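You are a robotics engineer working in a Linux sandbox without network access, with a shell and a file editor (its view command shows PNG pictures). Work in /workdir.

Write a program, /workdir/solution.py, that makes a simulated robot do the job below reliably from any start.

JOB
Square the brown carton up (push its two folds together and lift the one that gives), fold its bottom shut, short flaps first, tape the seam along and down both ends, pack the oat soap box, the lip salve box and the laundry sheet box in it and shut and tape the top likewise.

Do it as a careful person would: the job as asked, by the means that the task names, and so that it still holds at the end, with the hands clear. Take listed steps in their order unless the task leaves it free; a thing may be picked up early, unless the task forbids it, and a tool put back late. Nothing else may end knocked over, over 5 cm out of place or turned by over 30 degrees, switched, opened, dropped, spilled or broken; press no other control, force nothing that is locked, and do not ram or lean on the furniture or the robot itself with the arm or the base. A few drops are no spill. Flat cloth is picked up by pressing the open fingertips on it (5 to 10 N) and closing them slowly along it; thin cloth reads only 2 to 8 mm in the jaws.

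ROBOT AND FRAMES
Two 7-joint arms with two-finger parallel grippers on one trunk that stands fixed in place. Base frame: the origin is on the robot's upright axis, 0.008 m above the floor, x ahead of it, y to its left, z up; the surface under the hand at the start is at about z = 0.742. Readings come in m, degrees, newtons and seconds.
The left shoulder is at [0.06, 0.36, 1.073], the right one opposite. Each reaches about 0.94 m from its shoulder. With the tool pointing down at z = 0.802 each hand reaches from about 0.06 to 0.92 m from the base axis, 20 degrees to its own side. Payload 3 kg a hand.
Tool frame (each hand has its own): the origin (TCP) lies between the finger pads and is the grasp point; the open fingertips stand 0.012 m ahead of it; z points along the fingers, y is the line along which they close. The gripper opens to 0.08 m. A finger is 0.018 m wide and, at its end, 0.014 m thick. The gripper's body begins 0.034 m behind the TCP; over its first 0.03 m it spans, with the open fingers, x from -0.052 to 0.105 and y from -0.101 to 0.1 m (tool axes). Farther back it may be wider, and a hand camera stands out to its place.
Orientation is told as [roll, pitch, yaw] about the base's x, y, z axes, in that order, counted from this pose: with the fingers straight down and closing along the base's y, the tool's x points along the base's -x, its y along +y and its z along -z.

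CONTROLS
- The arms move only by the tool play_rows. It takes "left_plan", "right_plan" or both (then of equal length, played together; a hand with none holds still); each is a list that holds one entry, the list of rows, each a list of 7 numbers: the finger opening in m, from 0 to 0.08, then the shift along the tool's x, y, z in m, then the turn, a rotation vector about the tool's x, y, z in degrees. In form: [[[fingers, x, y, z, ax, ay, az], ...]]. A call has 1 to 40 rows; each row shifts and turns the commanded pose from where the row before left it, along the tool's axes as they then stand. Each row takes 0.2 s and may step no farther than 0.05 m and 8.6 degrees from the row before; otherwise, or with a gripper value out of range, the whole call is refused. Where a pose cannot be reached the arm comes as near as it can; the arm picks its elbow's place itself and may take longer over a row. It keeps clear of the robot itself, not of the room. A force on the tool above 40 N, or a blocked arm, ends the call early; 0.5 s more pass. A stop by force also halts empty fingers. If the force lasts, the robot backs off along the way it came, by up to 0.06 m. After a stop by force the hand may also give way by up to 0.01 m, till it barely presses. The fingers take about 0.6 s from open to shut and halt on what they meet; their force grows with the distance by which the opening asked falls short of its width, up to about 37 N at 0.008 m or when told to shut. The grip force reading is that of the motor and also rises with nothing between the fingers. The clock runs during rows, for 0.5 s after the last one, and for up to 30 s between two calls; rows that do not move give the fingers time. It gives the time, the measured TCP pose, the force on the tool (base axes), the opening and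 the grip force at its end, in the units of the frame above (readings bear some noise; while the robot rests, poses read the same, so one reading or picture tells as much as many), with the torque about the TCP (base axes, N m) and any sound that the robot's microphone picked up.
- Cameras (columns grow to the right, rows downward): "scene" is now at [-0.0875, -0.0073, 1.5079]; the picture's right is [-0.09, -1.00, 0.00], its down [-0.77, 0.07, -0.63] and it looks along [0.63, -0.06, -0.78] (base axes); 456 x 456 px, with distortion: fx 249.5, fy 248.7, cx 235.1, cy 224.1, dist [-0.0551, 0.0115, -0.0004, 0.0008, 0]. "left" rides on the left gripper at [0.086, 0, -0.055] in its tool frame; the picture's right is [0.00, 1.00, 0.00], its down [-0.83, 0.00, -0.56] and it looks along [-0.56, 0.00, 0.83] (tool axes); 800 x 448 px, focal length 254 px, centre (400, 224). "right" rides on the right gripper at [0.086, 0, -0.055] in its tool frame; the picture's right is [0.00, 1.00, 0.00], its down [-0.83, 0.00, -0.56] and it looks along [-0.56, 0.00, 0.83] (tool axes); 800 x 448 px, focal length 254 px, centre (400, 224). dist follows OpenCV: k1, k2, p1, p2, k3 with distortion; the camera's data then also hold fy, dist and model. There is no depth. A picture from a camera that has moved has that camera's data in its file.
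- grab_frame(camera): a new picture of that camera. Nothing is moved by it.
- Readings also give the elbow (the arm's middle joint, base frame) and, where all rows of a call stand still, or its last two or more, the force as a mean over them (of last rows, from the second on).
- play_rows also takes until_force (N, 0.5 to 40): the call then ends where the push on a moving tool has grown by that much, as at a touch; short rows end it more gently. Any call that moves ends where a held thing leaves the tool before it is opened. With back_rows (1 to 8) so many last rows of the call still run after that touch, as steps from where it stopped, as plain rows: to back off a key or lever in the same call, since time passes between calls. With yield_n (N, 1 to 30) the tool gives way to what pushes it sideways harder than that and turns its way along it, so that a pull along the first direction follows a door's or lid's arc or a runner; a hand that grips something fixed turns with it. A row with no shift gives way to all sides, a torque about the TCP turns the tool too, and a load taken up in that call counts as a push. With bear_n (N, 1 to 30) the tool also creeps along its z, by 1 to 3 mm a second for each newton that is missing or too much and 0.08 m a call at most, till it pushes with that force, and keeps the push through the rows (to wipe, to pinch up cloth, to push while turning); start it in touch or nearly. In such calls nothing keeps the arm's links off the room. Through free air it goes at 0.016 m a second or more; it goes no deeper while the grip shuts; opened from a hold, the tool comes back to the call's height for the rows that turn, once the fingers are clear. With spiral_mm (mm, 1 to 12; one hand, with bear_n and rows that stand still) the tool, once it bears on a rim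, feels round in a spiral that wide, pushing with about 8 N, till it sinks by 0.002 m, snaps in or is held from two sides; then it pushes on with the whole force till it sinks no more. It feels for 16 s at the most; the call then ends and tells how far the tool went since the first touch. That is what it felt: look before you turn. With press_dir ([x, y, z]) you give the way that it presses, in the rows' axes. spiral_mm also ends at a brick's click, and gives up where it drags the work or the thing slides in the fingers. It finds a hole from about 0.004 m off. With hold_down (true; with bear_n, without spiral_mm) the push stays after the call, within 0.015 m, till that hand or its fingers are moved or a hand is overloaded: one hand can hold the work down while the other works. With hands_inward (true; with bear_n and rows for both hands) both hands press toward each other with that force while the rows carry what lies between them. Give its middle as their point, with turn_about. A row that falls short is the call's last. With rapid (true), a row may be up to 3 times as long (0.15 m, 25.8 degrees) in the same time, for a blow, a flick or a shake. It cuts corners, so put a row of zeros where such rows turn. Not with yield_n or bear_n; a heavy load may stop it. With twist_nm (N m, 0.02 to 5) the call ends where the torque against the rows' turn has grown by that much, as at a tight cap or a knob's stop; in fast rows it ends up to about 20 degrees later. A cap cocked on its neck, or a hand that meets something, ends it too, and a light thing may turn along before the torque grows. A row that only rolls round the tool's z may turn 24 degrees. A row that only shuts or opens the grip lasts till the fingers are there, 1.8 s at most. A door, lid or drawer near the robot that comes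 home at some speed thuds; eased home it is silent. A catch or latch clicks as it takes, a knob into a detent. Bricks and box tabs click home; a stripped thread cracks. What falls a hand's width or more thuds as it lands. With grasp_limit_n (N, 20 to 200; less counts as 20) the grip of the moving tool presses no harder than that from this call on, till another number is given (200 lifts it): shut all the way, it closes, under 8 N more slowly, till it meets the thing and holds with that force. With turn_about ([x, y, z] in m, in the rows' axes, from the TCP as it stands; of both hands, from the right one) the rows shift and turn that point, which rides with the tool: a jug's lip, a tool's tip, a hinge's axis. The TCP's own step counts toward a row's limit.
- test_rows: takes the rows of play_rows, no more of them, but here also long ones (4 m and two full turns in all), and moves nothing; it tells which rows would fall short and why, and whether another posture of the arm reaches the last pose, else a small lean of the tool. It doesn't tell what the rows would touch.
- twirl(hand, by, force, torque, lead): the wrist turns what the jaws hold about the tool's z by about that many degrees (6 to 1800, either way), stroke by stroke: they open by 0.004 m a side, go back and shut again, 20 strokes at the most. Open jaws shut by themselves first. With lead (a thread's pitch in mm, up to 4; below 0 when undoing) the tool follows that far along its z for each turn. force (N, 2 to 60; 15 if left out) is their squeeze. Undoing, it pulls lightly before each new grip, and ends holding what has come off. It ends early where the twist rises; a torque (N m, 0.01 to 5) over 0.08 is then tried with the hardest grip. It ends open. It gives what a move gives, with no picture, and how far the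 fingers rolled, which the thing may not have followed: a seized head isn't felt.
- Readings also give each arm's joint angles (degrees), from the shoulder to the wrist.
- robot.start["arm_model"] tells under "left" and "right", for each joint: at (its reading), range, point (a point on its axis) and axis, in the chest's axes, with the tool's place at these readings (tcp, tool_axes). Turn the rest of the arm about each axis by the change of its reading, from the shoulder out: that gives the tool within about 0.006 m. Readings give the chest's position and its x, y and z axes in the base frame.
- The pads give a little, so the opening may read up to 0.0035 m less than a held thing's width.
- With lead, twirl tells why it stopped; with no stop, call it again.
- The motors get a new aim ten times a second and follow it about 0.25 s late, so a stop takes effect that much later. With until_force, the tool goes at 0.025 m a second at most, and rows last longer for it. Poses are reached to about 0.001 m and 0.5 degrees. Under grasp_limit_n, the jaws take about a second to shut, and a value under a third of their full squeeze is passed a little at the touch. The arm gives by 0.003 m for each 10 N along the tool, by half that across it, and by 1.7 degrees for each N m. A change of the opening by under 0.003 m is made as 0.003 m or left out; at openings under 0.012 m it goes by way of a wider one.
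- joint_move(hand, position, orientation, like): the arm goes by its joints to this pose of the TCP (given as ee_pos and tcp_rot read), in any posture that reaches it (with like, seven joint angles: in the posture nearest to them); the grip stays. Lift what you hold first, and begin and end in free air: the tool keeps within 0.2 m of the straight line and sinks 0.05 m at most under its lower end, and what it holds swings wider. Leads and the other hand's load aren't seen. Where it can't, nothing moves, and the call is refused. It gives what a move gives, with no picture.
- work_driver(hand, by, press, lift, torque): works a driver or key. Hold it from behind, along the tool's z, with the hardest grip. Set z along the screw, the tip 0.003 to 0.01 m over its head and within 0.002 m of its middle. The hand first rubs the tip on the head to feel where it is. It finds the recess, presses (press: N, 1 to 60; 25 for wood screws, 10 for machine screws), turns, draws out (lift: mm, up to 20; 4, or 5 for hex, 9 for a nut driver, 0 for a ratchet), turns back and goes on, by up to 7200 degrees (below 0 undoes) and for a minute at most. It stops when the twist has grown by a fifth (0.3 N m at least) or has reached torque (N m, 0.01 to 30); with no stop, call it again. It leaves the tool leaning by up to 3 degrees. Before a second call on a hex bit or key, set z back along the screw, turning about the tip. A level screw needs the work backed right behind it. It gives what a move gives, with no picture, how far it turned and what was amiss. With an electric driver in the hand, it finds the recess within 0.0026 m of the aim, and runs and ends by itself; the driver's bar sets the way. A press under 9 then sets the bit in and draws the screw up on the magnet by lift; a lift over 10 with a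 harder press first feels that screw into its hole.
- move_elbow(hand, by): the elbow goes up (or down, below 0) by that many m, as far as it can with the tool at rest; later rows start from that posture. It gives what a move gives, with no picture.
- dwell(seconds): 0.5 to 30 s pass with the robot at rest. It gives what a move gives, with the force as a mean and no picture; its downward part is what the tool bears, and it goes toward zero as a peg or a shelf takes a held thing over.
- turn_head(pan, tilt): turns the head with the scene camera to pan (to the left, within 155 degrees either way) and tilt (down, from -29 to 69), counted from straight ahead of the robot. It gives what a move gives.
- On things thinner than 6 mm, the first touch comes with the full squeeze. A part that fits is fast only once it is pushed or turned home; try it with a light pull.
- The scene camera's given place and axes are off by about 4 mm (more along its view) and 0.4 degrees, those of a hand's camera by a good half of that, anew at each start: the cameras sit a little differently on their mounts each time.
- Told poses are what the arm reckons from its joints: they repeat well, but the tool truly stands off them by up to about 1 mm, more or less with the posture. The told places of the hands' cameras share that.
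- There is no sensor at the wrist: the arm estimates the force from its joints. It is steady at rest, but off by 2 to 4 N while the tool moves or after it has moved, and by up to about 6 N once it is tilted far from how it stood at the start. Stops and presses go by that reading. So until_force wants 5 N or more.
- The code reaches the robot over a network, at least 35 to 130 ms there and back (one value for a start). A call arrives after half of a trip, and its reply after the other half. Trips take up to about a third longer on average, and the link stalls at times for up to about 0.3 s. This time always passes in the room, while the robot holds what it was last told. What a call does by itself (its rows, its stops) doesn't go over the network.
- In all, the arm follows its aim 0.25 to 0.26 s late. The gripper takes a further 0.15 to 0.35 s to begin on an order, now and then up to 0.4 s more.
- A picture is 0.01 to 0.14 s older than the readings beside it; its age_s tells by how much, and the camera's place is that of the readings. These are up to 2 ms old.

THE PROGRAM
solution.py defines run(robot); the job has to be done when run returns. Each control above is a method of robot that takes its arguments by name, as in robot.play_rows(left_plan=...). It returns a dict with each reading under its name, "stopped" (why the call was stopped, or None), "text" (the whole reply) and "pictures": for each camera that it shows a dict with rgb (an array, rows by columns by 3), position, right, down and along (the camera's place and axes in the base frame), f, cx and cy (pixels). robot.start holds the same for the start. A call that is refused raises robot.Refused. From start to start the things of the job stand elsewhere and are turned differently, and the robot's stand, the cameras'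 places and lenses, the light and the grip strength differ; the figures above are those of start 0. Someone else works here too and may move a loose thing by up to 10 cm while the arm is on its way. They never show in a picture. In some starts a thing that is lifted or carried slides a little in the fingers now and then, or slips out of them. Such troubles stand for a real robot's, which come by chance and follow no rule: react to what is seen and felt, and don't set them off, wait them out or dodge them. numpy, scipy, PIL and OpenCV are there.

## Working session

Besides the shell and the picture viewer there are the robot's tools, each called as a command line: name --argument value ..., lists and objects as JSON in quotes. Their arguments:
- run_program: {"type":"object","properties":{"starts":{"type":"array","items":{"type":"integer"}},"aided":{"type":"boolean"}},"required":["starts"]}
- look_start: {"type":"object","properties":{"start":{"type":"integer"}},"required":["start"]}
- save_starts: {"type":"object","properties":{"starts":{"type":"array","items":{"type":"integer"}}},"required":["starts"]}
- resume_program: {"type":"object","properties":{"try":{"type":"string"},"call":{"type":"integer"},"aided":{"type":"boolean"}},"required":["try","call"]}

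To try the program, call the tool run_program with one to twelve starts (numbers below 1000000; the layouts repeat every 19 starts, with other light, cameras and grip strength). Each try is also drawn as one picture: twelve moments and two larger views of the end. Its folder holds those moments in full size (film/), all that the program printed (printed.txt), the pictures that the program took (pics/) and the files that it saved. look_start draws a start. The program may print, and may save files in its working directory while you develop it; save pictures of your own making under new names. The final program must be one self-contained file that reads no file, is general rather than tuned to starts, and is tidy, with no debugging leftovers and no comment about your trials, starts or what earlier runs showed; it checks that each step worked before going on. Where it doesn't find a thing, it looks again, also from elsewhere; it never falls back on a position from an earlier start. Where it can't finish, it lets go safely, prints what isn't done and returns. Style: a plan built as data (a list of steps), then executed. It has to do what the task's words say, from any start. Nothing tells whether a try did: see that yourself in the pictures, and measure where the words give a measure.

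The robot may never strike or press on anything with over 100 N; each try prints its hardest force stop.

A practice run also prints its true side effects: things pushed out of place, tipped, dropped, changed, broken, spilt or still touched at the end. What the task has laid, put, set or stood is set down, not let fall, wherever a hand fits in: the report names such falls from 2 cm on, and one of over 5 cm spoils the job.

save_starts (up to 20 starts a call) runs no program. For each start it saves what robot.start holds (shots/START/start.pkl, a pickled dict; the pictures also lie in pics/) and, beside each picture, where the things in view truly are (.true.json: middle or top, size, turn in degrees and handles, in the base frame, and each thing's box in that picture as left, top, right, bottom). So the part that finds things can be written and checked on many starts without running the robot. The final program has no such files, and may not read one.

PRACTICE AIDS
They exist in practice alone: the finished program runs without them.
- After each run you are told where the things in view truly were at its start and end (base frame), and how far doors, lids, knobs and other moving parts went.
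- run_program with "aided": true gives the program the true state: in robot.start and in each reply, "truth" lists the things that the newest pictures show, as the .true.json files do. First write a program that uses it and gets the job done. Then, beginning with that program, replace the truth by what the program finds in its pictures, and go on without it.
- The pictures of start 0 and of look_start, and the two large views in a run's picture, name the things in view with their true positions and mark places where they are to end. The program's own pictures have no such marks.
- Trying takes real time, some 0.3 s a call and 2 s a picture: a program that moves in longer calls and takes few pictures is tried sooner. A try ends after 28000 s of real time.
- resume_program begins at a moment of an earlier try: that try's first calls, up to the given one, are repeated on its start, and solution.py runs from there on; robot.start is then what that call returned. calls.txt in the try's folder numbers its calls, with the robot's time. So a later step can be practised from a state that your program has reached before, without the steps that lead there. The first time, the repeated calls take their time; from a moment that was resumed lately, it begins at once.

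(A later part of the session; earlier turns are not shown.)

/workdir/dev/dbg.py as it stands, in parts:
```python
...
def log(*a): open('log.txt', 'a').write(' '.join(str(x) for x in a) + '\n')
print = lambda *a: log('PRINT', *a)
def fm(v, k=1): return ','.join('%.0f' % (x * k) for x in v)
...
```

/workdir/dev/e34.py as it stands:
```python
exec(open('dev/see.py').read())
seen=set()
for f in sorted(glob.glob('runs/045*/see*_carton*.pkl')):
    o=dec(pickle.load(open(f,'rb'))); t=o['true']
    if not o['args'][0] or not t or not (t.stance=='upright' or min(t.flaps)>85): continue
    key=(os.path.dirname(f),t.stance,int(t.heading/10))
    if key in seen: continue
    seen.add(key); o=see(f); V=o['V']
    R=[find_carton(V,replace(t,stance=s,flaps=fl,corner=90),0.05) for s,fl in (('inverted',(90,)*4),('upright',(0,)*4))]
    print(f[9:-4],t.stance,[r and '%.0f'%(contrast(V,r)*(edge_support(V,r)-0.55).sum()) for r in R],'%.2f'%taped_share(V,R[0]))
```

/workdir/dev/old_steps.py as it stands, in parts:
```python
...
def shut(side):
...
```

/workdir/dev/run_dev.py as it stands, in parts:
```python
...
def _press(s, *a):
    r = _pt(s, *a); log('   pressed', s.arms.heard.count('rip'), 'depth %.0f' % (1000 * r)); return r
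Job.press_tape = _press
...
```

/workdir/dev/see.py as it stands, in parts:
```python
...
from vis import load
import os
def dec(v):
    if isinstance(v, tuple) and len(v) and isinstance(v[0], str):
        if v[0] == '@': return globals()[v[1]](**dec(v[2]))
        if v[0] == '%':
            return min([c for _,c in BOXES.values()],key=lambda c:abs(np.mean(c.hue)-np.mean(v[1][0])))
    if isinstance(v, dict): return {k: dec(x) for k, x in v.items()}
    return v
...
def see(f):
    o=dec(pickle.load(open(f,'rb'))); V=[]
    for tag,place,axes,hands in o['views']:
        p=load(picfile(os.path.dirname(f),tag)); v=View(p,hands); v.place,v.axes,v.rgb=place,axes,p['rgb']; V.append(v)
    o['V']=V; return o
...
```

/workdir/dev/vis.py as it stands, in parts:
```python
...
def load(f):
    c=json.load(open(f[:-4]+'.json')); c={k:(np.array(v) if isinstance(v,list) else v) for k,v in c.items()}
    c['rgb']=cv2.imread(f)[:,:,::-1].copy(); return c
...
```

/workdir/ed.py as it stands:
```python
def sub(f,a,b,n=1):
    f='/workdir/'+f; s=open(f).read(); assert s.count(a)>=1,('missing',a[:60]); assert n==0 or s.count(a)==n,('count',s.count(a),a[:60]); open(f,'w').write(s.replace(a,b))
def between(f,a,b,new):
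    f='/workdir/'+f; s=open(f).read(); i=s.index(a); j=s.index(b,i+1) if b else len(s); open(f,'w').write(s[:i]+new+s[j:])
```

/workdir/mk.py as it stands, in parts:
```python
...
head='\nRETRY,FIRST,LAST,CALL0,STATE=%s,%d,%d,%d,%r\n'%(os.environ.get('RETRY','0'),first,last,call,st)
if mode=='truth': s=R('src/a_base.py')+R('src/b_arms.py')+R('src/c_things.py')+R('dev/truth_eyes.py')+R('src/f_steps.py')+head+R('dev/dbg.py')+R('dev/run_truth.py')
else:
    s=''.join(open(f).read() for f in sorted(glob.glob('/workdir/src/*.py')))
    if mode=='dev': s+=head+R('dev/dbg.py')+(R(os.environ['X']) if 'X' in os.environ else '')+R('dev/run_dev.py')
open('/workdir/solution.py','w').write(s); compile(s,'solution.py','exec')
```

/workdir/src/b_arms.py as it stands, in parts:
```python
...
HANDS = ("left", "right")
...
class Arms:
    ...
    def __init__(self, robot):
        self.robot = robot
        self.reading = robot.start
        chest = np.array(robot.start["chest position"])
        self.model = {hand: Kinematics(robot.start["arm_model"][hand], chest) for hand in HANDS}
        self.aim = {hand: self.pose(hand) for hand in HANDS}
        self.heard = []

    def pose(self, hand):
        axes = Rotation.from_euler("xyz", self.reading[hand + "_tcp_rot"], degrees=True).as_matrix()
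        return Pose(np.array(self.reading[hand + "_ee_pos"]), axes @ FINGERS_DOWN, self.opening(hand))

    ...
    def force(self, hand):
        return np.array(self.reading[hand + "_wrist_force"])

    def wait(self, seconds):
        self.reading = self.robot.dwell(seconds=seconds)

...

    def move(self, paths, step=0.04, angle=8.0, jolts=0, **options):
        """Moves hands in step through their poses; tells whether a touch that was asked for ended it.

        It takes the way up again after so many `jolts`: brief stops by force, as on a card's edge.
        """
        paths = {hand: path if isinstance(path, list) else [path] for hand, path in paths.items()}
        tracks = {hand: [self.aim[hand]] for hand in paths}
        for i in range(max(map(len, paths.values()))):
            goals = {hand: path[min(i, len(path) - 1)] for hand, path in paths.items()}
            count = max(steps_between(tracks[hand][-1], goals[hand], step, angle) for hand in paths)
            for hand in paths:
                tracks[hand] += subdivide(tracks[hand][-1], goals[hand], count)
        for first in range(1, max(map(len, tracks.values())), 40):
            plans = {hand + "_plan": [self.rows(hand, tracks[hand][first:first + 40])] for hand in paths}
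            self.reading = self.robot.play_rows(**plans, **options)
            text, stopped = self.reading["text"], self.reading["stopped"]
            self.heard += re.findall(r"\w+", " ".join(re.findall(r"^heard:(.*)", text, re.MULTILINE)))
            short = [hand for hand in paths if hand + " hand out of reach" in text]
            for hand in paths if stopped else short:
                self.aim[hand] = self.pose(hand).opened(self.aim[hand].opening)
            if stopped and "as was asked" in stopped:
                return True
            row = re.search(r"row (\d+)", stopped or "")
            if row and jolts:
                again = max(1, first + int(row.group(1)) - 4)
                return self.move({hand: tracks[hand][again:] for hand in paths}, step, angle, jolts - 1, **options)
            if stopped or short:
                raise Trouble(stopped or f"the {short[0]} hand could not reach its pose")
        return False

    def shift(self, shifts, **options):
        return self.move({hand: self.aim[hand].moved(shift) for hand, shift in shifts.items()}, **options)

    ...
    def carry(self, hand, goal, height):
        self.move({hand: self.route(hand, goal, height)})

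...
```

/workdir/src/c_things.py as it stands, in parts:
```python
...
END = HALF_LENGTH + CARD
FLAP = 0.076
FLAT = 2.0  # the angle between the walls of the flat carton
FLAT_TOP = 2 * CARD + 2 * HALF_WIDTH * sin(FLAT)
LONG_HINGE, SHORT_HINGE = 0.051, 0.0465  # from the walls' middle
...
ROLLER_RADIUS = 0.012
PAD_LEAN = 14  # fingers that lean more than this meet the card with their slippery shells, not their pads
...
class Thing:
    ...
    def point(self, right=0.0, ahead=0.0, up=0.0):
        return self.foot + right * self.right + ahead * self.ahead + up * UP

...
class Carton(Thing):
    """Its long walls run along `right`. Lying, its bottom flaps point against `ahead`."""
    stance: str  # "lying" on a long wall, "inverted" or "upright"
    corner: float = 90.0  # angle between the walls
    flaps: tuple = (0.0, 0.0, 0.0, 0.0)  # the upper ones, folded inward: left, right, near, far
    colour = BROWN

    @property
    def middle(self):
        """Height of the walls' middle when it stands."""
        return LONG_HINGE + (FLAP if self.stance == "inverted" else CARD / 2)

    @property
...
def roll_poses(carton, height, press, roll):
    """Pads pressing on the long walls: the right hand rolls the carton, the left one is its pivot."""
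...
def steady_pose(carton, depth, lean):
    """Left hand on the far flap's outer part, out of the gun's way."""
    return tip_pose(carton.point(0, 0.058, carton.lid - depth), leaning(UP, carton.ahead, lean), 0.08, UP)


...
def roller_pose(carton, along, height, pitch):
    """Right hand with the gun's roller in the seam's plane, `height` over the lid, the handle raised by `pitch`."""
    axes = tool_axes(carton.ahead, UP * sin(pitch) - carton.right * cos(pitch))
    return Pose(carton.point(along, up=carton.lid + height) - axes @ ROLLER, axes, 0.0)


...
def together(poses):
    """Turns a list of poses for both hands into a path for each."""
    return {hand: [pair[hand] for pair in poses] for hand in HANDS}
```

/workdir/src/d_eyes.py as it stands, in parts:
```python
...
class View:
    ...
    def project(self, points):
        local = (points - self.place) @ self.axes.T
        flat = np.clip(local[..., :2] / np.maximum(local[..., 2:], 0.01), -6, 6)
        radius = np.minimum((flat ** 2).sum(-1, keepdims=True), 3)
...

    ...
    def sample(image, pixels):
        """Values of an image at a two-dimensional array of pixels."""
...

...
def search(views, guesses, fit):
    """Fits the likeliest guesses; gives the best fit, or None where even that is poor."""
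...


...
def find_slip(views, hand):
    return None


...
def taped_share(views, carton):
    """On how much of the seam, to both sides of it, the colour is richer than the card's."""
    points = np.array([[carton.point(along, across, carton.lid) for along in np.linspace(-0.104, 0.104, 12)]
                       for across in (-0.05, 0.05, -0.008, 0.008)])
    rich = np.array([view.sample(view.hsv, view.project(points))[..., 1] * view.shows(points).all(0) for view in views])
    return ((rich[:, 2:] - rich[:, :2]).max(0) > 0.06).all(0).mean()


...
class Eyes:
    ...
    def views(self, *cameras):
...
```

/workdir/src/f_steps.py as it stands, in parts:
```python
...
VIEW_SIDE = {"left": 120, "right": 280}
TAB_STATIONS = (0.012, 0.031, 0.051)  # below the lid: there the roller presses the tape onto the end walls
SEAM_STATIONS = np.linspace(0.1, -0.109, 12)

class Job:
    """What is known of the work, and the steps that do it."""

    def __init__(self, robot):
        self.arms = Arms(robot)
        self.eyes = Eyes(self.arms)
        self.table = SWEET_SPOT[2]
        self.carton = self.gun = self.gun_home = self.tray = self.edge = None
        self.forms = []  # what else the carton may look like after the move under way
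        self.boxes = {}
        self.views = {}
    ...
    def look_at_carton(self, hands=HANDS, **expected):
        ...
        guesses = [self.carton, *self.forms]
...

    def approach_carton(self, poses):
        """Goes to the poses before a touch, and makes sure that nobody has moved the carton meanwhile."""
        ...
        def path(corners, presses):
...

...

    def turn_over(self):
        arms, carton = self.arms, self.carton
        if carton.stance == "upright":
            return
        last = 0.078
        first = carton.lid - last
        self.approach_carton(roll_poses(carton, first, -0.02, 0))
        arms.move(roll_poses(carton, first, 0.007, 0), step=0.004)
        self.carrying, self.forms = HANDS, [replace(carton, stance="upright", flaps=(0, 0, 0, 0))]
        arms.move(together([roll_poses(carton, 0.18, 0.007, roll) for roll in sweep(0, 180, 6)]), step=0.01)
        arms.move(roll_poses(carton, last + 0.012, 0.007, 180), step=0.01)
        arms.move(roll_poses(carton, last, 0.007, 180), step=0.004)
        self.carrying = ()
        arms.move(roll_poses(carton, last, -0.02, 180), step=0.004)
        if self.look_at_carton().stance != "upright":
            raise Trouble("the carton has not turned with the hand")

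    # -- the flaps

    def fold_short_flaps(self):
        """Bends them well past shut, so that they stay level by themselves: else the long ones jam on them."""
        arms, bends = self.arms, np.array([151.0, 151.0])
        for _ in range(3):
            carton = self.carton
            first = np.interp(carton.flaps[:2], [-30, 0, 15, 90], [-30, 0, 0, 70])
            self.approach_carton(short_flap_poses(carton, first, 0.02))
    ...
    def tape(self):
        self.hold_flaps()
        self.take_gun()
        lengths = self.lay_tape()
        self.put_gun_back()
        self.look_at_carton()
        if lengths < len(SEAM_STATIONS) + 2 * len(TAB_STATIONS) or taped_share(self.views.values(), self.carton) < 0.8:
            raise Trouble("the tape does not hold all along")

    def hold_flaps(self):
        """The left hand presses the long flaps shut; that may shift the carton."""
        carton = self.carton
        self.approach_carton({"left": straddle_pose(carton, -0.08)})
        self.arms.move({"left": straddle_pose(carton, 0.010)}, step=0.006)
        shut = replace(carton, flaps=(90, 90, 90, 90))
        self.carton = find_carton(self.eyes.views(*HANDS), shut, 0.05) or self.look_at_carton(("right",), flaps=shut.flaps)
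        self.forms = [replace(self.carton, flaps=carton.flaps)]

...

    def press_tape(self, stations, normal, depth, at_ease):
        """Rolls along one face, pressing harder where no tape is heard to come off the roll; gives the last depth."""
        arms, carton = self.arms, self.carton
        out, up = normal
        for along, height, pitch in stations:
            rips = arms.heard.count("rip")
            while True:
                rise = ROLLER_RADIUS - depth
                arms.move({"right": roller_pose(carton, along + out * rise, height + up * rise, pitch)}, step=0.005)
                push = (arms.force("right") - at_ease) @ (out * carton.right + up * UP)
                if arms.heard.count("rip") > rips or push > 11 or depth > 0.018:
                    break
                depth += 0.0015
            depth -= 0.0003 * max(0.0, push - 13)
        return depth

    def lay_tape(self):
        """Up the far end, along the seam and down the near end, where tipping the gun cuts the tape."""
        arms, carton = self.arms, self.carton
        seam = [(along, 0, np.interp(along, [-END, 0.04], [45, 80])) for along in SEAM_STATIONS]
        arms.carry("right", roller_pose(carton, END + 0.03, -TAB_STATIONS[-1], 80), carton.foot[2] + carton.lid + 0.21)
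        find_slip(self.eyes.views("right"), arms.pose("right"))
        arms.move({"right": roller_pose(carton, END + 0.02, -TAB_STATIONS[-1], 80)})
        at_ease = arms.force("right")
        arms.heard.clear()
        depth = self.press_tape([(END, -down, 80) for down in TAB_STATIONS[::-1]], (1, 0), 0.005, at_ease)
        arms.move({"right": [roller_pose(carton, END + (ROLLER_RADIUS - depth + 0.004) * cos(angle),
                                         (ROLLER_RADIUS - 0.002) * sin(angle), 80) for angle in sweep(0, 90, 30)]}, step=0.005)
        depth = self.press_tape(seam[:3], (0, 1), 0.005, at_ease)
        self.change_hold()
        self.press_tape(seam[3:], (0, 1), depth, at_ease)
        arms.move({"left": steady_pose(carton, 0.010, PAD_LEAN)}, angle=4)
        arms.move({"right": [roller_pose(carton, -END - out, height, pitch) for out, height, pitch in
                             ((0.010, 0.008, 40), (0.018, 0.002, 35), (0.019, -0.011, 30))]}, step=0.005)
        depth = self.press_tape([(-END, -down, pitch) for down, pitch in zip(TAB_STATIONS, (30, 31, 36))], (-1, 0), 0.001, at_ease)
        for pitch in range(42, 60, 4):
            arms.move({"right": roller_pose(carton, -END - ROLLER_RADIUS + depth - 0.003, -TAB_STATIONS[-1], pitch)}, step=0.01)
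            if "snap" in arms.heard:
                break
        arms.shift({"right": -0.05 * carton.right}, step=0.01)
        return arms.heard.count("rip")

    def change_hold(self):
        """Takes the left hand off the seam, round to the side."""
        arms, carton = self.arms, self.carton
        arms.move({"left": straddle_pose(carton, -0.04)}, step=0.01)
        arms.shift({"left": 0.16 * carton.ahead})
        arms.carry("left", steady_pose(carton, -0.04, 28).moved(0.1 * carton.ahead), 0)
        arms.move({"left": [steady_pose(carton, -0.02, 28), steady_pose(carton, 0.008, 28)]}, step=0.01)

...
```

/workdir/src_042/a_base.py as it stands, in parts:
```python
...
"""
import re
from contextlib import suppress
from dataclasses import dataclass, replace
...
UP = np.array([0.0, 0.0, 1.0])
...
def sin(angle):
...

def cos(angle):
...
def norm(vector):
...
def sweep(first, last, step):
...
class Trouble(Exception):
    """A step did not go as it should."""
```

```bash
cd /workdir && cat > dev/e35.py <<'E'
exec(open('dev/see.py').read())
seen=set()
for f in sorted(glob.glob('runs/04[05]*/see*_carton*.pkl')+glob.glob('runs/037*/see*_carton*.pkl')):
    o=dec(pickle.load(open(f,'rb'))); t=o['true']
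    if not o['args'][0] or not t or not (t.stance=='upright' and max(np.abs(t.flaps))<5 or min(t.flaps)>85): continue
    key=(os.path.dirname(f),t.stance,int(t.heading/10),t.flaps[2]>45)
    if key in seen: continue
    seen.add(key); o=see(f); V=o['V']; k=replace(t,stance='inverted') if t.flaps[2]<45 else t
    P=np.array([[k.point(a,c,k.lid) for a in np.linspace(-0.104,0.104,12)] for c in (-0.05,0.05,-0.008,0.008)]); s=''
    for v in V:
        T=v.sample(v.tones,v.project(P)); s+=' | card %.2f %.2f tape %.2f %.2f %s'%(*np.percentile(norm(T[0]-T[1]),[30,90]),*np.percentile(norm(T[2:]-T[:2]).min(0),[10,70]),np.median(T[2:]-T[:2],(0,1)).round(1))
    print(f[5:23],t.stance[:3],'%3.0f'%t.flaps[2],s)
E
OMP_NUM_THREADS=1 python3 dev/e35.py
```

```text
037_start2/see124_ inv  90  | card 0.04 0.21 tape 0.28 1.44 [-0.2  0.5  1.2] | card 0.03 0.18 tape 0.89 1.36 [-0.2  0.6  1.1]
037_start2/see139_ upr   1  | card 0.27 0.56 tape 0.14 0.30 [-0.2  0.   0. ] | card 0.09 0.65 tape 0.12 0.22 [-0.1  0.   0.1]
037_start2/see286_ upr  90  | card 0.10 0.20 tape 0.02 0.32 [-0.  0.  0.] | card 0.09 0.17 tape 0.02 1.30 [-0.  0.  0.]
040_start2/see292_ upr  90  | card 0.10 0.18 tape 0.02 0.31 [-0.  0.  0.] | card 0.09 0.18 tape 0.02 1.28 [-0.1  0.   0. ]
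045_start38/see190 inv  90  | card 0.03 0.06 tape 0.81 1.05 [-0.2  0.5  0.9] | card 0.03 0.06 tape 0.91 1.09 [-0.2  0.5  0.9]
045_start38/see213 inv  90  | card 0.02 0.04 tape 0.84 1.05 [-0.2  0.5  0.9] | card 0.01 0.04 tape 0.98 1.10 [-0.2  0.5  0.9]
045_start38/see316 upr   1  | card 0.34 0.81 tape 0.07 0.25 [-0.  0.  0.] | card 0.35 1.25 tape 0.06 0.50 [-0.1  0.1  0.2]
045_start38/see336 upr   1  | card 0.39 0.90 tape 0.10 0.26 [-0.1  0.   0. ] | card 0.20 0.63 tape 0.10 0.24 [-0.2  0.1  0.1]
045_start39/see201 inv  90  | card 0.04 0.16 tape 1.25 1.60 [-0.3  0.5  1.5] | card 0.06 0.17 tape 1.29 1.63 [-0.2  0.5  1.5]
045_start39/see287 inv  90  | card 0.05 0.12 tape 1.45 1.59 [-0.3  0.5  1.5] | card 0.07 0.13 tape 1.61 1.64 [-0.3  0.5  1.6]
045_start39/see312 upr   1  | card 0.46 0.78 tape 0.05 0.19 [-0.1  0.   0.1] | card 0.14 0.43 tape 0.06 0.58 [-0.3  0.2  0.2]
045_start39/see339 inv  90  | card 0.05 0.12 tape 1.53 1.59 [-0.3  0.5  1.5] | card 0.06 0.12 tape 1.70 1.75 [-0.3  0.5  1.7]
045_start40/see207 inv  90  | card 0.03 0.16 tape 0.27 1.34 [-0.2  0.5  1.1] | card 0.05 0.16 tape 1.27 1.80 [-0.2  0.5  1.6]
045_start40/see232 upr   1  | card 0.32 0.72 tape 0.05 0.25 [-0.1  0.   0. ] | card 0.33 0.98 tape 0.11 0.24 [-0.1  0.1  0.1]
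045_start41/see157 inv  90  | card 0.03 0.49 tape 0.02 0.05 [-0.  0.  0.]
045_start42/see183 inv  90  | card 0.04 0.16 tape 0.47 1.62 [-0.3  0.5  1.4] | card 0.04 0.14 tape 1.04 1.33 [-0.2  0.4  1.2]
045_start42/see273 upr   1  | card 0.28 0.68 tape 0.09 0.24 [-0.   0.   0.1] | card 0.31 1.02 tape 0.03 0.19 [-0.   0.   0.1]
045_start43/see193 inv  90  | card 0.08 0.16 tape 0.79 1.04 [-0.2  0.5  0.9] | card 0.08 0.14 tape 1.63 1.72 [-0.3  0.5  1.6]
045_start43/see205 inv  90  | card 0.10 0.19 tape 0.99 1.06 [-0.2  0.5  0.9] | card 0.09 0.15 tape 1.59 1.62 [-0.3  0.5  1.6]
045_start43/see230 upr   0  | card 0.40 0.64 tape 0.04 0.17 [-0.1  0.   0. ] | card 0.46 0.70 tape 0.04 0.45 [-0.3  0.1  0.2]
045_start43/see257 inv  90  | card 0.11 0.17 tape 1.01 1.06 [-0.2  0.5  0.9] | card 0.09 0.16 tape 1.67 1.71 [-0.3  0.5  1.6]
045_start43/see284 upr   1  | card 0.39 0.69 tape 0.05 0.15 [-0.1  0.   0.1] | card 0.42 0.67 tape 0.06 0.49 [-0.3  0.1  0.2]
```

```bash
cd /workdir && python3 - <<'E'
from ed import *
sub('src/d_eyes.py','view.sample(view.hsv, view.project(points))[..., 1]','view.sample(view.tones, view.project(points))[..., 2]')
sub('src/d_eyes.py','.max(0) > 0.06)','.max(0) > 0.45)')
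between('src/f_steps.py','    def turn_over','    # -- the flaps','''    def turn_over(self):
        """Either way up its outline is much the same: the tape tells which way up it stands."""
        arms, carton = self.arms, replace(self.carton, stance="inverted", flaps=SHUT)

        def bottom_up():
            return taped_share(self.views.values(), replace(self.carton, stance="inverted")) > 0.6

        self.carton, self.forms = carton, [replace(carton, stance="upright", flaps=UNFOLDED)]
        if bottom_up():
            last = 0.078
            first = carton.lid - last
            self.approach_carton(roll_poses(carton, first, -0.02, 0))
            arms.move(roll_poses(carton, first, 0.007, 0), step=0.004)
            self.carrying = HANDS
            arms.move(together([roll_poses(carton, 0.18, 0.007, roll) for roll in sweep(0, 180, 6)]), step=0.01)
            arms.move(roll_poses(carton, last + 0.012, 0.007, 180), step=0.01)
            arms.move(roll_poses(carton, last, 0.007, 180), step=0.004)
            self.carrying = ()
            arms.move(roll_poses(carton, last, -0.02, 180), step=0.004)
        self.look_at_carton(stance="upright", flaps=UNFOLDED)
        if bottom_up():
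            raise Trouble("the carton has not turned with the hand")

''')
sub('src/f_steps.py','''        self.carton, self.forms = carton, [replace(carton, stance="upright", flaps=UNFOLDED)]
        if bottom_up():
            last = 0.078
            first = carton.lid - last
''','''        if bottom_up():
            self.carton, first, last = carton, carton.lid - 0.078, 0.078
''')
sub('src/f_steps.py','flaps=(90, 90, 90, 90))','flaps=SHUT)')
sub('src/f_steps.py','flaps=shut.flaps)','flaps=SHUT)')
sub('src/c_things.py','''flaps: tuple = (0.0, 0.0, 0.0, 0.0)''','flaps: tuple = UNFOLDED')
sub('src/c_things.py','''FLAP = 0.076
''','''FLAP = 0.076
UNFOLDED, SHUT = (0, 0, 0, 0), (90, 90, 90, 90)
''')
between('src/f_steps.py','    def press_tape','    def change_hold','''    def press_tape(self, stations, normal, depth, at_ease):
        """Rolls along one face, pressing harder where no tape is heard to come off the roll; tells where it was."""
        arms, carton, (out, up) = self.arms, self.carton, normal
        enough, ripped = 11 if up else 8, []
        for along, height, pitch in stations:
            while True:
                rise = ROLLER_RADIUS - depth
                arms.move({"right": roller_pose(carton, along + out * rise, height + up * rise, pitch)}, step=0.005)
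                push = (arms.force("right") - at_ease) @ (out * carton.right + up * UP)
                if arms.heard("rip") or push > enough or depth > 0.018:
                    break
                depth += 0.0015
            depth -= 0.0003 * max(0.0, push - enough - 2)
            ripped.append(arms.heard("rip"))
        return ripped

    def lay_tape(self):
        """Up the far end, along the seam and down the near end, where tipping the gun cuts the tape."""
        arms, carton = self.arms, self.carton
        seam = [(along, 0, np.interp(along, [-END, 0.04], [45, 80])) for along in np.linspace(0.1, -0.109, 12)]
        arms.carry("right", roller_pose(carton, END + 0.03, -TAB, 80), carton.foot[2] + carton.lid + 0.21)
        find_slip(self.eyes.views("right"), arms.pose("right"))
        arms.move({"right": roller_pose(carton, END + 0.02, -TAB, 80)})
        at_ease = arms.force("right")
        ripped = self.press_tape([(END, -down, 80) for down in (TAB, 0.031, 0.012)], (1, 0), 0.005, at_ease)
        arms.move({"right": [roller_pose(carton, END + 0.01 * cos(angle), 0.01 * sin(angle), 80) for angle in sweep(0, 90, 30)]}, step=0.005)
        ripped += self.press_tape(seam[:3], (0, 1), 0.005, at_ease)
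        self.change_hold()
        ripped += self.press_tape(seam[3:], (0, 1), 0.005, at_ease)
        arms.move({"left": steady_pose(carton, 0.010, PAD_LEAN)}, angle=4)
        arms.move({"right": [roller_pose(carton, -END - out, height, pitch) for out, height, pitch in
                             ((0.010, 0.008, 40), (0.018, 0.002, 35), (0.019, -0.01, 30))]}, step=0.005)
        ripped += self.press_tape([(-END, -0.01, 30), (-END, -0.027, 31), (-END, -TAB, 36)], (-1, 0), 0.002, arms.force("right"))
        for pitch in range(42, 60, 4):
            arms.move({"right": roller_pose(carton, -END - 0.01, -TAB, pitch)}, step=0.01)
            if arms.heard("snap"):
                break
        arms.shift({"right": -0.05 * carton.right}, step=0.01)
        return ripped

''')
between('src/f_steps.py','TAB_STATIONS = ','\n\nclass Job','TAB = 0.051  # so far below the lid the roller presses the tape onto the end walls\n')
sub('src/f_steps.py','lengths = self.lay_tape()','ripped = self.lay_tape()')
sub('src/f_steps.py','if lengths < len(SEAM_STATIONS) + 2 * len(TAB_STATIONS) or taped_share','if not (ripped[0] and ripped[-1] and np.mean(ripped) > 0.8) or taped_share')
sub('src/b_arms.py','''        self.heard = []
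''','')
sub('src/b_arms.py','''            self.heard += re.findall(r"\\w+", " ".join(re.findall(r"^heard:(.*)", text, re.MULTILINE)))
''','')
sub('src/b_arms.py','''    def wait(self''','''    def heard(self, sound):
        return any(line.startswith("heard") and sound in line for line in self.reading["text"].splitlines())

    def wait(self''')
sub('src/b_arms.py','''            row = re.search(r"row (\\d+)", stopped or "")
            if row and jolts:
                again = max(1, first + int(row.group(1)) - 4)
                return self.move({hand: tracks[hand][again:] for hand in paths}, step, angle, jolts - 1, **options)
''','')
sub('src/b_arms.py','''ended it.

        It takes the way up again after so many `jolts`: brief stops by force, as on a card's edge.
        """''','ended it."""')
sub('src/b_arms.py',' jolts=0,','')
sub('src/a_base.py','import re\n','')
sub('dev/see.py','import os\n','import os,re\n')
sub('dev/run_dev.py',"log('   pressed', s.arms.heard.count('rip'), 'depth %.0f' % (1000 * r))","log('  ' if all(r) else 'NOTE', 'pressed', fm(r))")
E
OMP_NUM_THREADS=1 python3 dev/e34.py | awk '{print $2,$5}' | sort | uniq -c; grep -n "re\.\|jolts" src/*.py; RETRY=1 python3 mk.py dev
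```

```text
      1 inverted 0.00
     10 inverted 1.00
      6 upright 0.00
      1 upright 0.08
src/d_eyes.py:60:        self.focal = np.array([picture["f"], picture.get("fy", picture["f"])])
src/d_eyes.py:62:        self.lens = picture.get("dist", np.zeros(5))
src/d_eyes.py:168:    """For each point of the outline that is in view, how clearly the pictures show an edge there."""
src/f_steps.py:199:        """Held well past square, the creases give, so that it springs back no farther than square."""
```

run_program --starts '[44,45,46,47,48,49]' --aided true

```text
start 44: the program ran to its end; ended at 818 s after 415 calls; force stops 0; side effects: none; picture: runs/046_start44/film.png
truly, at the start (base frame, m): brown carton middle [0.554, -0.192, 0.747], turned -59.0 degrees; oat soap box middle [0.485, 0.356, 0.765], turned -131.0 degrees; brown carton inside top [0.516, -0.215, 0.823], turned -59.0 degrees; lip salve box middle [0.544, 0.297, 0.76], turned -140.0 degrees; laundry sheet box middle [0.601, 0.24, 0.764], turned -133.0 degrees; brown carton back wall middle [0.631, -0.321, 0.756], turned to 178.0 degrees (shut 90.0, open 0.0); toiletries tray middle [0.542, 0.3, 0.75], turned -135.0 degrees; brown carton back bottom flap middle [0.555, -0.367, 0.756], turned to 0.0 degrees (shut 90.0, open 0.0); brown carton left wall middle [0.536, -0.162, 0.753], turned to 2.0 degrees (shut 90.0, open 0.0); brown carton back top flap middle [0.707, -0.275, 0.756], turned to 0.0 degrees (shut 90.0, open 0.0); brown carton front bottom flap middle [0.478, -0.238, 0.747], turned to 0.0 degrees (shut 90.0, open 0.0); brown carton left bottom flap middle [0.463, -0.206, 0.753], turned to 0.0 degrees (shut 90.0, open 0.0); brown carton front top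 flap middle [0.63, -0.147, 0.747], turned to 0.0 degrees (shut 90.0, open 0.0); brown carton left top flap middle [0.609, -0.119, 0.753], turned to 0.0 degrees (shut 90.0, open 0.0); red tape gun middle [0.738, -0.507, 0.774], turned 35.0 degrees
truly, at the end (base frame, m): brown carton middle [0.622, -0.201, 0.797], turned -160.0 degrees; toiletries tray middle [0.542, 0.3, 0.75], turned -135.0 degrees; brown carton right top flap middle [0.524, -0.154, 0.844], turned to 90.0 degrees (shut 90.0, open 0.0)
truly, parts that move: brown carton back wall turns from 90 (shut) to 0 (open) degrees: 178 at the start, 46.2 to 178 on the way, 92.1 at the end; brown carton back bottom flap turns from 90 (shut) to 0 (open) degrees: 0 at the start, -1.1 to 90.3 on the way, 90 at the end; brown carton left wall turns from 90 (shut) to 0 (open) degrees: 2 at the start, 2 to 133.8 on the way, 87.9 at the end; brown carton back top flap turns from 90 (shut) to 0 (open) degrees: 0 at the start, -101.4 to 90.3 on the way, 90.3 at the end; brown carton front bottom flap turns from 90 (shut) to 0 (open) degrees: 0 at the start, 0 to 90.2 on the way, 90 at the end; brown carton left bottom flap turns from 90 (shut) to 0 (open) degrees: 0 at the start, 0 to 142.6 on the way, 89.7 at the end; brown carton front top flap turns from 90 (shut) to 0 (open) degrees: 0 at the start, -102.9 to 90.3 on the way, 90.3 at the end; brown carton left top flap turns from 90 (shut) to 0 (open) degrees: 0 at the start, 0 to 143.5 on the way, 90 at the end

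start 45: the program ran to its end; ended at 745 s after 377 calls; force stops 0; side effects: none; picture: runs/046_start45/film.png
truly, at the start (base frame, m): brown carton middle [0.648, -0.218, 0.752], turned -73.0 degrees; oat soap box middle [0.645, 0.068, 0.771], turned -11.0 degrees; brown carton inside top [0.605, -0.231, 0.829], turned -73.0 degrees; lip salve box middle [0.666, 0.15, 0.766], turned -20.0 degrees; laundry sheet box middle [0.687, 0.227, 0.77], turned -13.0 degrees; brown carton back bottom flap middle [0.607, -0.388, 0.761], turned to 0.0 degrees (shut 90.0, open 0.0); toiletries tray middle [0.665, 0.146, 0.756], turned -15.0 degrees; brown carton back wall middle [0.692, -0.361, 0.761], turned to 178.0 degrees (shut 90.0, open 0.0); brown carton front bottom flap middle [0.563, -0.245, 0.752], turned to 0.0 degrees (shut 90.0, open 0.0); brown carton left bottom flap middle [0.556, -0.21, 0.759], turned to 0.0 degrees (shut 90.0, open 0.0); brown carton back top flap middle [0.777, -0.335, 0.761], turned to 0.0 degrees (shut 90.0, open 0.0); brown carton left wall middle [0.637, -0.185, 0.759], turned to 2.0 degrees (shut 90.0, open 0.0); red tape gun middle [0.713, -0.59, 0.78], turned 3.0 degrees; brown carton front top flap middle [0.733, -0.192, 0.752], turned to 0.0 degrees (shut 90.0, open 0.0); brown carton left top flap middle [0.719, -0.16, 0.759], turned to 0.0 degrees (shut 90.0, open 0.0)
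truly, at the end (base frame, m): brown carton middle [0.631, -0.253, 0.803], turned -173.0 degrees; oat soap box middle [0.626, -0.166, 0.772], turned 109.0 degrees; brown carton inside top [0.622, -0.176, 0.758], turned -173.0 degrees; lip salve box middle [0.619, -0.18, 0.799], turned 97.0 degrees; laundry sheet box middle [0.62, -0.179, 0.825], turned 97.0 degrees; brown carton front top flap middle [0.635, -0.285, 0.874], turned to -58.2 degrees (shut 90.0, open 0.0); brown carton right top flap middle [0.508, -0.19, 0.888], turned to 0.0 degrees (shut 90.0, open 0.0); toiletries tray middle [0.665, 0.146, 0.756], turned -15.0 degrees; brown carton right wall middle [0.508, -0.19, 0.803], turned to 88.0 degrees (shut 90.0, open 0.0); brown carton back top flap middle [0.604, -0.068, 0.873], turned to -59.3 degrees (shut 90.0, open 0.0)
truly, parts that move: brown carton back bottom flap turns from 90 (shut) to 0 (open) degrees: 0 at the start, 0 to 90.3 on the way, 90.2 at the end; brown carton back wall turns from 90 (shut) to 0 (open) degrees: 178 at the start, 46.2 to 178 on the way, 92 at the end; brown carton front bottom flap turns from 90 (shut) to 0 (open) degrees: 0 at the start, 0 to 90.3 on the way, 90.2 at the end; brown carton left bottom flap turns from 90 (shut) to 0 (open) degrees: 0 at the start, 0 to 144.5 on the way, 89.9 at the end; brown carton back top flap turns from 90 (shut) to 0 (open) degrees: 0 at the start, -102.9 to 1.4 on the way, -59.3 at the end; brown carton left wall turns from 90 (shut) to 0 (open) degrees: 2 at the start, 2 to 133.8 on the way, 88 at the end; brown carton front top flap turns from 90 (shut) to 0 (open) degrees: 0 at the start, -101.7 to 1.1 on the way, -58.2 at the end; brown carton left top flap turns from 90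 (shut) to 0 (open) degrees: 0 at the start, -1.5 to 0.1 on the way, -1.5 at the end

start 46: the program ran to its end; ended at 724 s after 343 calls; force stops 0; side effects: none; picture: runs/046_start46/film.png
truly, at the start (base frame, m): brown carton middle [0.724, -0.097, 0.751], turned -79.0 degrees; oat soap box middle [0.787, 0.174, 0.769], turned 74.0 degrees; brown carton inside top [0.68, -0.106, 0.828], turned -79.0 degrees; lip salve box middle [0.708, 0.203, 0.764], turned 65.0 degrees; laundry sheet box middle [0.633, 0.23, 0.768], turned 72.0 degrees; brown carton back bottom flap middle [0.666, -0.262, 0.76], turned to 0.0 degrees (shut 90.0, open 0.0); toiletries tray middle [0.712, 0.201, 0.754], turned 70.0 degrees; brown carton back wall middle [0.753, -0.245, 0.76], turned to 178.0 degrees (shut 90.0, open 0.0); brown carton front bottom flap middle [0.637, -0.115, 0.751], turned to 0.0 degrees (shut 90.0, open 0.0); brown carton left bottom flap middle [0.634, -0.079, 0.758], turned to 0.0 degrees (shut 90.0, open 0.0); brown carton back top flap middle [0.84, -0.227, 0.76], turned to 0.0 degrees (shut 90.0, open 0.0); brown carton left wall middle [0.717, -0.063, 0.758], turned to 2.0 degrees (shut 90.0, open 0.0); brown carton front top flap middle [0.811, -0.08, 0.751], turned to 0.0 degrees (shut 90.0, open 0.0); red tape gun middle [0.671, -0.557, 0.778], turned -10.0 degrees; brown carton left top flap middle [0.801, -0.047, 0.758], turned to 0.0 degrees (shut 90.0, open 0.0)
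truly, at the end (base frame, m): brown carton middle [0.665, -0.239, 0.802], turned -160.0 degrees; oat soap box middle [0.638, -0.17, 0.769], turned 110.0 degrees; brown carton inside top [0.639, -0.167, 0.757], turned -160.0 degrees; lip salve box middle [0.639, -0.17, 0.796], turned 109.0 degrees; laundry sheet box middle [0.638, -0.169, 0.822], turned 109.0 degrees; brown carton right top flap middle [0.531, -0.205, 0.887], turned to -0.0 degrees (shut 90.0, open 0.0); brown carton front top flap middle [0.676, -0.27, 0.872], turned to -58.7 degrees (shut 90.0, open 0.0); red tape gun middle [0.673, -0.557, 0.778], turned -10.0 degrees; brown carton right wall middle [0.531, -0.205, 0.802], turned to 87.7 degrees (shut 90.0, open 0.0); brown carton back top flap middle [0.597, -0.066, 0.872], turned to -58.7 degrees (shut 90.0, open 0.0)
truly, parts that move: brown carton back bottom flap turns from 90 (shut) to 0 (open) degrees: 0 at the start, -1.1 to 90.3 on the way, 90.2 at the end; brown carton back wall turns from 90 (shut) to 0 (open) degrees: 178 at the start, 46 to 178 on the way, 92.3 at the end; brown carton front bottom flap turns from 90 (shut) to 0 (open) degrees: 0 at the start, 0 to 90.3 on the way, 90.2 at the end; brown carton left bottom flap turns from 90 (shut) to 0 (open) degrees: 0 at the start, 0 to 143.1 on the way, 89.9 at the end; brown carton back top flap turns from 90 (shut) to 0 (open) degrees: 0 at the start, -101.2 to 1.4 on the way, -58.7 at the end; brown carton left wall turns from 90 (shut) to 0 (open) degrees: 2 at the start, 2 to 134 on the way, 87.7 at the end; brown carton front top flap turns from 90 (shut) to 0 (open) degrees: 0 at the start, -101.2 to 0.9 on the way, -58.7 at the end; brown carton left top flap turns from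 90 (shut) to 0 (open) degrees: 0 at the start, 0 to 0.1 on the way, 0.1 at the end

start 47: the program ran to its end; ended at 620 s after 322 calls; force stops 1, the hardest at 49 N; side effects: oat soap box was dropped, not set down; oat soap box was let fall 7 cm into its place; picture: runs/046_start47/film.png
truly, at the start (base frame, m): oat soap box middle [0.67, 0.023, 0.771], turned -10.0 degrees; brown carton inside top [0.589, -0.302, 0.829], turned -63.0 degrees; lip salve box middle [0.691, 0.104, 0.766], turned -19.0 degrees; laundry sheet box middle [0.711, 0.182, 0.77], turned -12.0 degrees; brown carton left bottom flap middle [0.537, -0.289, 0.759], turned to 0.0 degrees (shut 90.0, open 0.0); brown carton front bottom flap middle [0.549, -0.323, 0.753], turned to 0.0 degrees (shut 90.0, open 0.0); brown carton left wall middle [0.612, -0.251, 0.759], turned to 2.0 degrees (shut 90.0, open 0.0); brown carton back bottom flap middle [0.618, -0.456, 0.762], turned to 0.0 degrees (shut 90.0, open 0.0); brown carton back wall middle [0.697, -0.415, 0.762], turned to 178.0 degrees (shut 90.0, open 0.0); brown carton left top flap middle [0.688, -0.212, 0.759], turned to 0.0 degrees (shut 90.0, open 0.0); brown carton front top flap middle [0.708, -0.241, 0.753], turned to 0.0 degrees (shut 90.0, open 0.0); brown carton back top flap middle [0.776, -0.375, 0.762], turned to 0.0 degrees (shut 90.0, open 0.0); red tape gun middle [0.667, -0.62, 0.78], turned 21.0 degrees
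truly, at the end (base frame, m): brown carton middle [0.543, -0.329, 0.803], turned 172.0 degrees; oat soap box middle [0.618, -0.209, 0.802], turned 173.0 degrees; brown carton inside top [0.554, -0.253, 0.759], turned 172.0 degrees; lip salve box middle [0.691, 0.104, 0.766], turned -19.0 degrees; laundry sheet box middle [0.711, 0.182, 0.77], turned -12.0 degrees; brown carton front top flap middle [0.538, -0.361, 0.874], turned to -58.3 degrees (shut 90.0, open 0.0); brown carton right top flap middle [0.441, -0.237, 0.888], turned to 0.0 degrees (shut 90.0, open 0.0); brown carton left top flap middle [0.662, -0.269, 0.888], turned to 0.9 degrees (shut 90.0, open 0.0); brown carton right wall middle [0.441, -0.236, 0.803], turned to 87.9 degrees (shut 90.0, open 0.0); red tape gun middle [0.667, -0.619, 0.78], turned 22.0 degrees; brown carton front bottom flap middle [0.549, -0.291, 0.753], turned to 90.2 degrees (shut 90.0, open 0.0); brown carton right bottom flap middle [0.479, -0.241, 0.757], turned to 89.9 degrees (shut 90.0, open 0.0); brown carton left wall middle [0.662, -0.269, 0.803], turned to 87.9 degrees (shut 90.0, open 0.0); brown carton back top flap middle [0.565, -0.144, 0.874], turned to -59.3 degrees (shut 90.0, open 0.0)
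truly, parts that move: brown carton left bottom flap turns from 90 (shut) to 0 (open) degrees: 0 at the start, 0 to 143.3 on the way, 89.9 at the end; brown carton front bottom flap turns from 90 (shut) to 0 (open) degrees: 0 at the start, -1.5 to 90.3 on the way, 90.2 at the end; brown carton left wall turns from 90 (shut) to 0 (open) degrees: 2 at the start, 2 to 133.5 on the way, 87.9 at the end; brown carton back bottom flap turns from 90 (shut) to 0 (open) degrees: 0 at the start, -1.4 to 90.3 on the way, 90.2 at the end; brown carton back wall turns from 90 (shut) to 0 (open) degrees: 178 at the start, 46.5 to 178 on the way, 92.1 at the end; brown carton left top flap turns from 90 (shut) to 0 (open) degrees: 0 at the start, -0.4 to 0.9 on the way, 0.9 at the end; brown carton front top flap turns from 90 (shut) to 0 (open) degrees: 0 at the start, -102.2 to 1 on the way, -58.3 at the end; brown carton back top flap turns from 90 (shut) to 0 (open) degrees: 0 at the start, -102.6 to 1.1 on the way, -59.3 at the end

start 48: the program ran to its end; ended at 941 s after 482 calls; force stops 0; side effects: none; picture: runs/046_start48/film.png
truly, at the start (base frame, m): brown carton middle [0.635, -0.09, 0.762], turned -88.0 degrees; oat soap box middle [0.723, 0.227, 0.78], turned 91.0 degrees; brown carton inside top [0.59, -0.092, 0.838], turned -88.0 degrees; lip salve box middle [0.639, 0.232, 0.775], turned 82.0 degrees; laundry sheet box middle [0.559, 0.236, 0.779], turned 89.0 degrees; brown carton back bottom flap middle [0.552, -0.243, 0.771], turned to 0.0 degrees (shut 90.0, open 0.0); brown carton back wall middle [0.641, -0.239, 0.771], turned to 178.0 degrees (shut 90.0, open 0.0); brown carton front bottom flap middle [0.546,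 -0.093, 0.762], turned to 0.0 degrees (shut 90.0, open 0.0); brown carton left bottom flap middle [0.548, -0.058, 0.768], turned to 0.0 degrees (shut 90.0, open 0.0); brown carton left wall middle [0.633, -0.055, 0.768], turned to 2.0 degrees (shut 90.0, open 0.0); toiletries tray middle [0.643, 0.232, 0.765], turned 87.0 degrees; brown carton back top flap middle [0.73, -0.236, 0.771], turned to 0.0 degrees (shut 90.0, open 0.0); brown carton front top flap middle [0.723, -0.086, 0.762], turned to 0.0 degrees (shut 90.0, open 0.0); brown carton left top flap middle [0.718, -0.051, 0.768], turned to 0.0 degrees (shut 90.0, open 0.0); red tape gun middle [0.767, -0.457, 0.789], turned -9.0 degrees
truly, at the end (base frame, m): brown carton middle [0.667, -0.138, 0.812], turned -170.0 degrees; toiletries tray middle [0.643, 0.232, 0.765], turned 87.0 degrees; brown carton back top flap middle [0.642, -0.025, 0.863], turned to 90.3 degrees (shut 90.0, open 0.0); brown carton back wall middle [0.635, 0.012, 0.812], turned to 92.0 degrees (shut 90.0, open 0.0)
truly, parts that move: brown carton back bottom flap turns from 90 (shut) to 0 (open) degrees: 0 at the start, -0.5 to 90.3 on the way, 90 at the end; brown carton back wall turns from 90 (shut) to 0 (open) degrees: 178 at the start, 46.4 to 178 on the way, 92 at the end; brown carton front bottom flap turns from 90 (shut) to 0 (open) degrees: 0 at the start, -0.3 to 90.3 on the way, 90 at the end; brown carton left bottom flap turns from 90 (shut) to 0 (open) degrees: 0 at the start, 0 to 143.9 on the way, 89.7 at the end; brown carton left wall turns from 90 (shut) to 0 (open) degrees: 2 at the start, 2 to 133.6 on the way, 88 at the end; brown carton back top flap turns from 90 (shut) to 0 (open) degrees: 0 at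 the start, -101 to 90.3 on the way, 90.3 at the end; brown carton front top flap turns from 90 (shut) to 0 (open) degrees: 0 at the start, -102 to 90.3 on the way, 90.3 at the end; brown carton left top flap turns from 90 (shut) to 0 (open) degrees: 0 at the start, 0 to 142.4 on the way, 90 at the end

start 49: the program ran to its end; ended at 810 s after 387 calls; force stops 0; side effects: none; picture: runs/046_start49/film.png
truly, at the start (base frame, m): brown carton middle [0.704, -0.12, 0.758], turned -83.0 degrees; oat soap box middle [0.656, 0.107, 0.776], turned -55.0 degrees; brown carton inside top [0.66, -0.126, 0.834], turned -83.0 degrees; lip salve box middle [0.729, 0.15, 0.771], turned -64.0 degrees; laundry sheet box middle [0.798, 0.191, 0.775], turned -57.0 degrees; brown carton back bottom flap middle [0.635, -0.28, 0.767], turned to 0.0 degrees (shut 90.0, open 0.0); brown carton front bottom flap middle [0.616, -0.131, 0.758], turned to 0.0 degrees (shut 90.0, open 0.0); toiletries tray middle [0.725, 0.148, 0.761], turned -59.0 degrees; brown carton left bottom flap middle [0.616, -0.096, 0.764], turned to 0.0 degrees (shut 90.0, open 0.0); brown carton back wall middle [0.723, -0.269, 0.767], turned to 178.0 degrees (shut 90.0, open 0.0); brown carton left wall middle [0.7, -0.085, 0.764], turned to 2.0 degrees (shut 90.0, open 0.0)
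truly, at the end (base frame, m): brown carton middle [0.685, -0.239, 0.808], turned -180.0 degrees
truly, parts that move: brown carton back bottom flap turns from 90 (shut) to 0 (open) degrees: 0 at the start, -0.9 to 90.3 on the way, 90 at the end; brown carton front bottom flap turns from 90 (shut) to 0 (open) degrees: 0 at the start, -0.5 to 90.3 on the way, 90 at the end; brown carton left bottom flap turns from 90 (shut) to 0 (open) degrees: 0 at the start, 0 to 143.4 on the way, 89.7 at the end; brown carton back wall turns from 90 (shut) to 0 (open) degrees: 178 at the start, 46.3 to 178 on the way, 92.1 at the end; brown carton left wall turns from 90 (shut) to 0 (open) degrees: 2 at the start, 2 to 133.7 on the way, 87.9 at the end; brown carton back top flap turns from 90 (shut) to 0 (open) degrees: 0 at the start, -101.1 to 90.3 on the way, 90.3 at the end; brown carton front top flap turns from 90 (shut) to 0 (open) degrees: 0 at the start, -102.2 to 90.3 on the way, 90.3 at the end; brown carton left top flap turns from 90 (shut) to 0 (open) degrees: 0 at the start, 0 to 143.6 on the way, 90 at the end
```

```bash
cd /workdir; python3 sm.py 046
```

```text
== 046_start44 NOTE pressed 1,0,1 | NOTE pressed 1,0,1 | NOTE taped 0.00 | s10 chose m14#9 21s | END t818
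== 046_start45 s5 chose m10#5 12s | s6 chose m9#3 4s | s8#131 F7 heard: thud stopped in row 12 (right hand): the held thing left the tool; t | TROUBLE 8 #131 tape lay_tape carry stopped in row 12 (right hand): the held thing left the tool; the commanded pose is now the mea | s8#160 gun NONE | NOTE taped 0.00 | s10 chose m10#12 13s | NOTE refused 323 joint_move right it found no way there; nothing moved | NOTE refused 324 joint_move left it found no way there; nothing moved | s14#325 F2 left short: row 5 (row 5: the arm would meet the other arm; short by 0.007  | TROUBLE 14 #325 fold_short_flaps approach_carton travel travel swing carry the left hand could not reach its pose | NOTE refused 337 joint_move left it found no way there; nothing moved | s14#338 F2 left short: row 2 (row 2: the arm would meet the other arm; short by 0.007  | TROUBLE 14 #338 fold_short_flaps approach_carton travel travel swing carry the left hand could not reach its pose | END t745
== 046_start46 NOTE taped 0.00 | s10 chose m9#0 24s | s10 chose m8#11 13s | NOTE refused 287 joint_move right it found no way there; nothing moved | NOTE refused 288 joint_move left it found no way there; nothing moved | s14#289 F2 left short: row 2 (row 2: the arm would meet the other arm; short by 0.007  | TROUBLE 14 #289 fold_short_flaps approach_carton travel travel swing carry the left hand could not reach its pose | NOTE refused 300 joint_move right it found no way there; nothing moved | NOTE refused 301 joint_move left it found no way there; nothing moved | s14#302 F2 left short: row 2 (row 2: the arm would meet the other arm; short by 0.007  | TROUBLE 14 #302 fold_short_flaps approach_carton travel travel swing carry the left hand could not reach its pose | NOTE refused 313 joint_move right it found no way there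; nothing moved | NOTE refused 314 joint_move left it found no way there; nothing moved | s14#315 F3 left short: row 2 (row 2: the arm would meet the other arm; short by 0.008  | END t724
== 046_start47 s0#5 carton 1,-5,3/0.1 c0 f0,0,0,0 | s1#10 carton0 1,-5,3/0.1 c0 f0,0,0,0 | NOTE refused 91 joint_move right it found no way there; nothing moved | NOTE taped 0.00 | s10 chose m7#17 12s | s11#245 F2 stopped in row 10 (left hand):  49 N (the readings are from after the stop) | TROUBLE 11 #245 pack stopped in row 10 (left hand): the force on the tool passed its limit at 49 N (the readings are from after th | s11#263 box NONE | s11#266 box NONE | s11#268 box NONE | s11#270 box NONE | TROUBLE 11 #270 pack hover look the oat soap box is not to be seen | s11#285 box NONE | s11#288 box NONE | END t620
== 046_start48 s0#5 carton -5,-2,1/0.8 c0 f0,0,0,0 | s1#10 carton0 -5,-2,1/0.8 c0 f0,0,0,0 | NOTE pressed 1,1,0 | s8#176 F2 the left forearm leant on something, up to 4 N | TROUBLE 8 #188 tape the tape does not hold all along | s8#199 carton -1,2,0/-0.0 c1 f-4,-3,-23,-19 | NOTE taped 0.00 | s10 chose m7#16 15s | END t941
== 046_start49 s5 chose m8#5 10s | s6 chose m3#3 3s | s7 chose m3#3 3s | NOTE taped 0.00 | s10 chose m7#12 11s | END t810
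```

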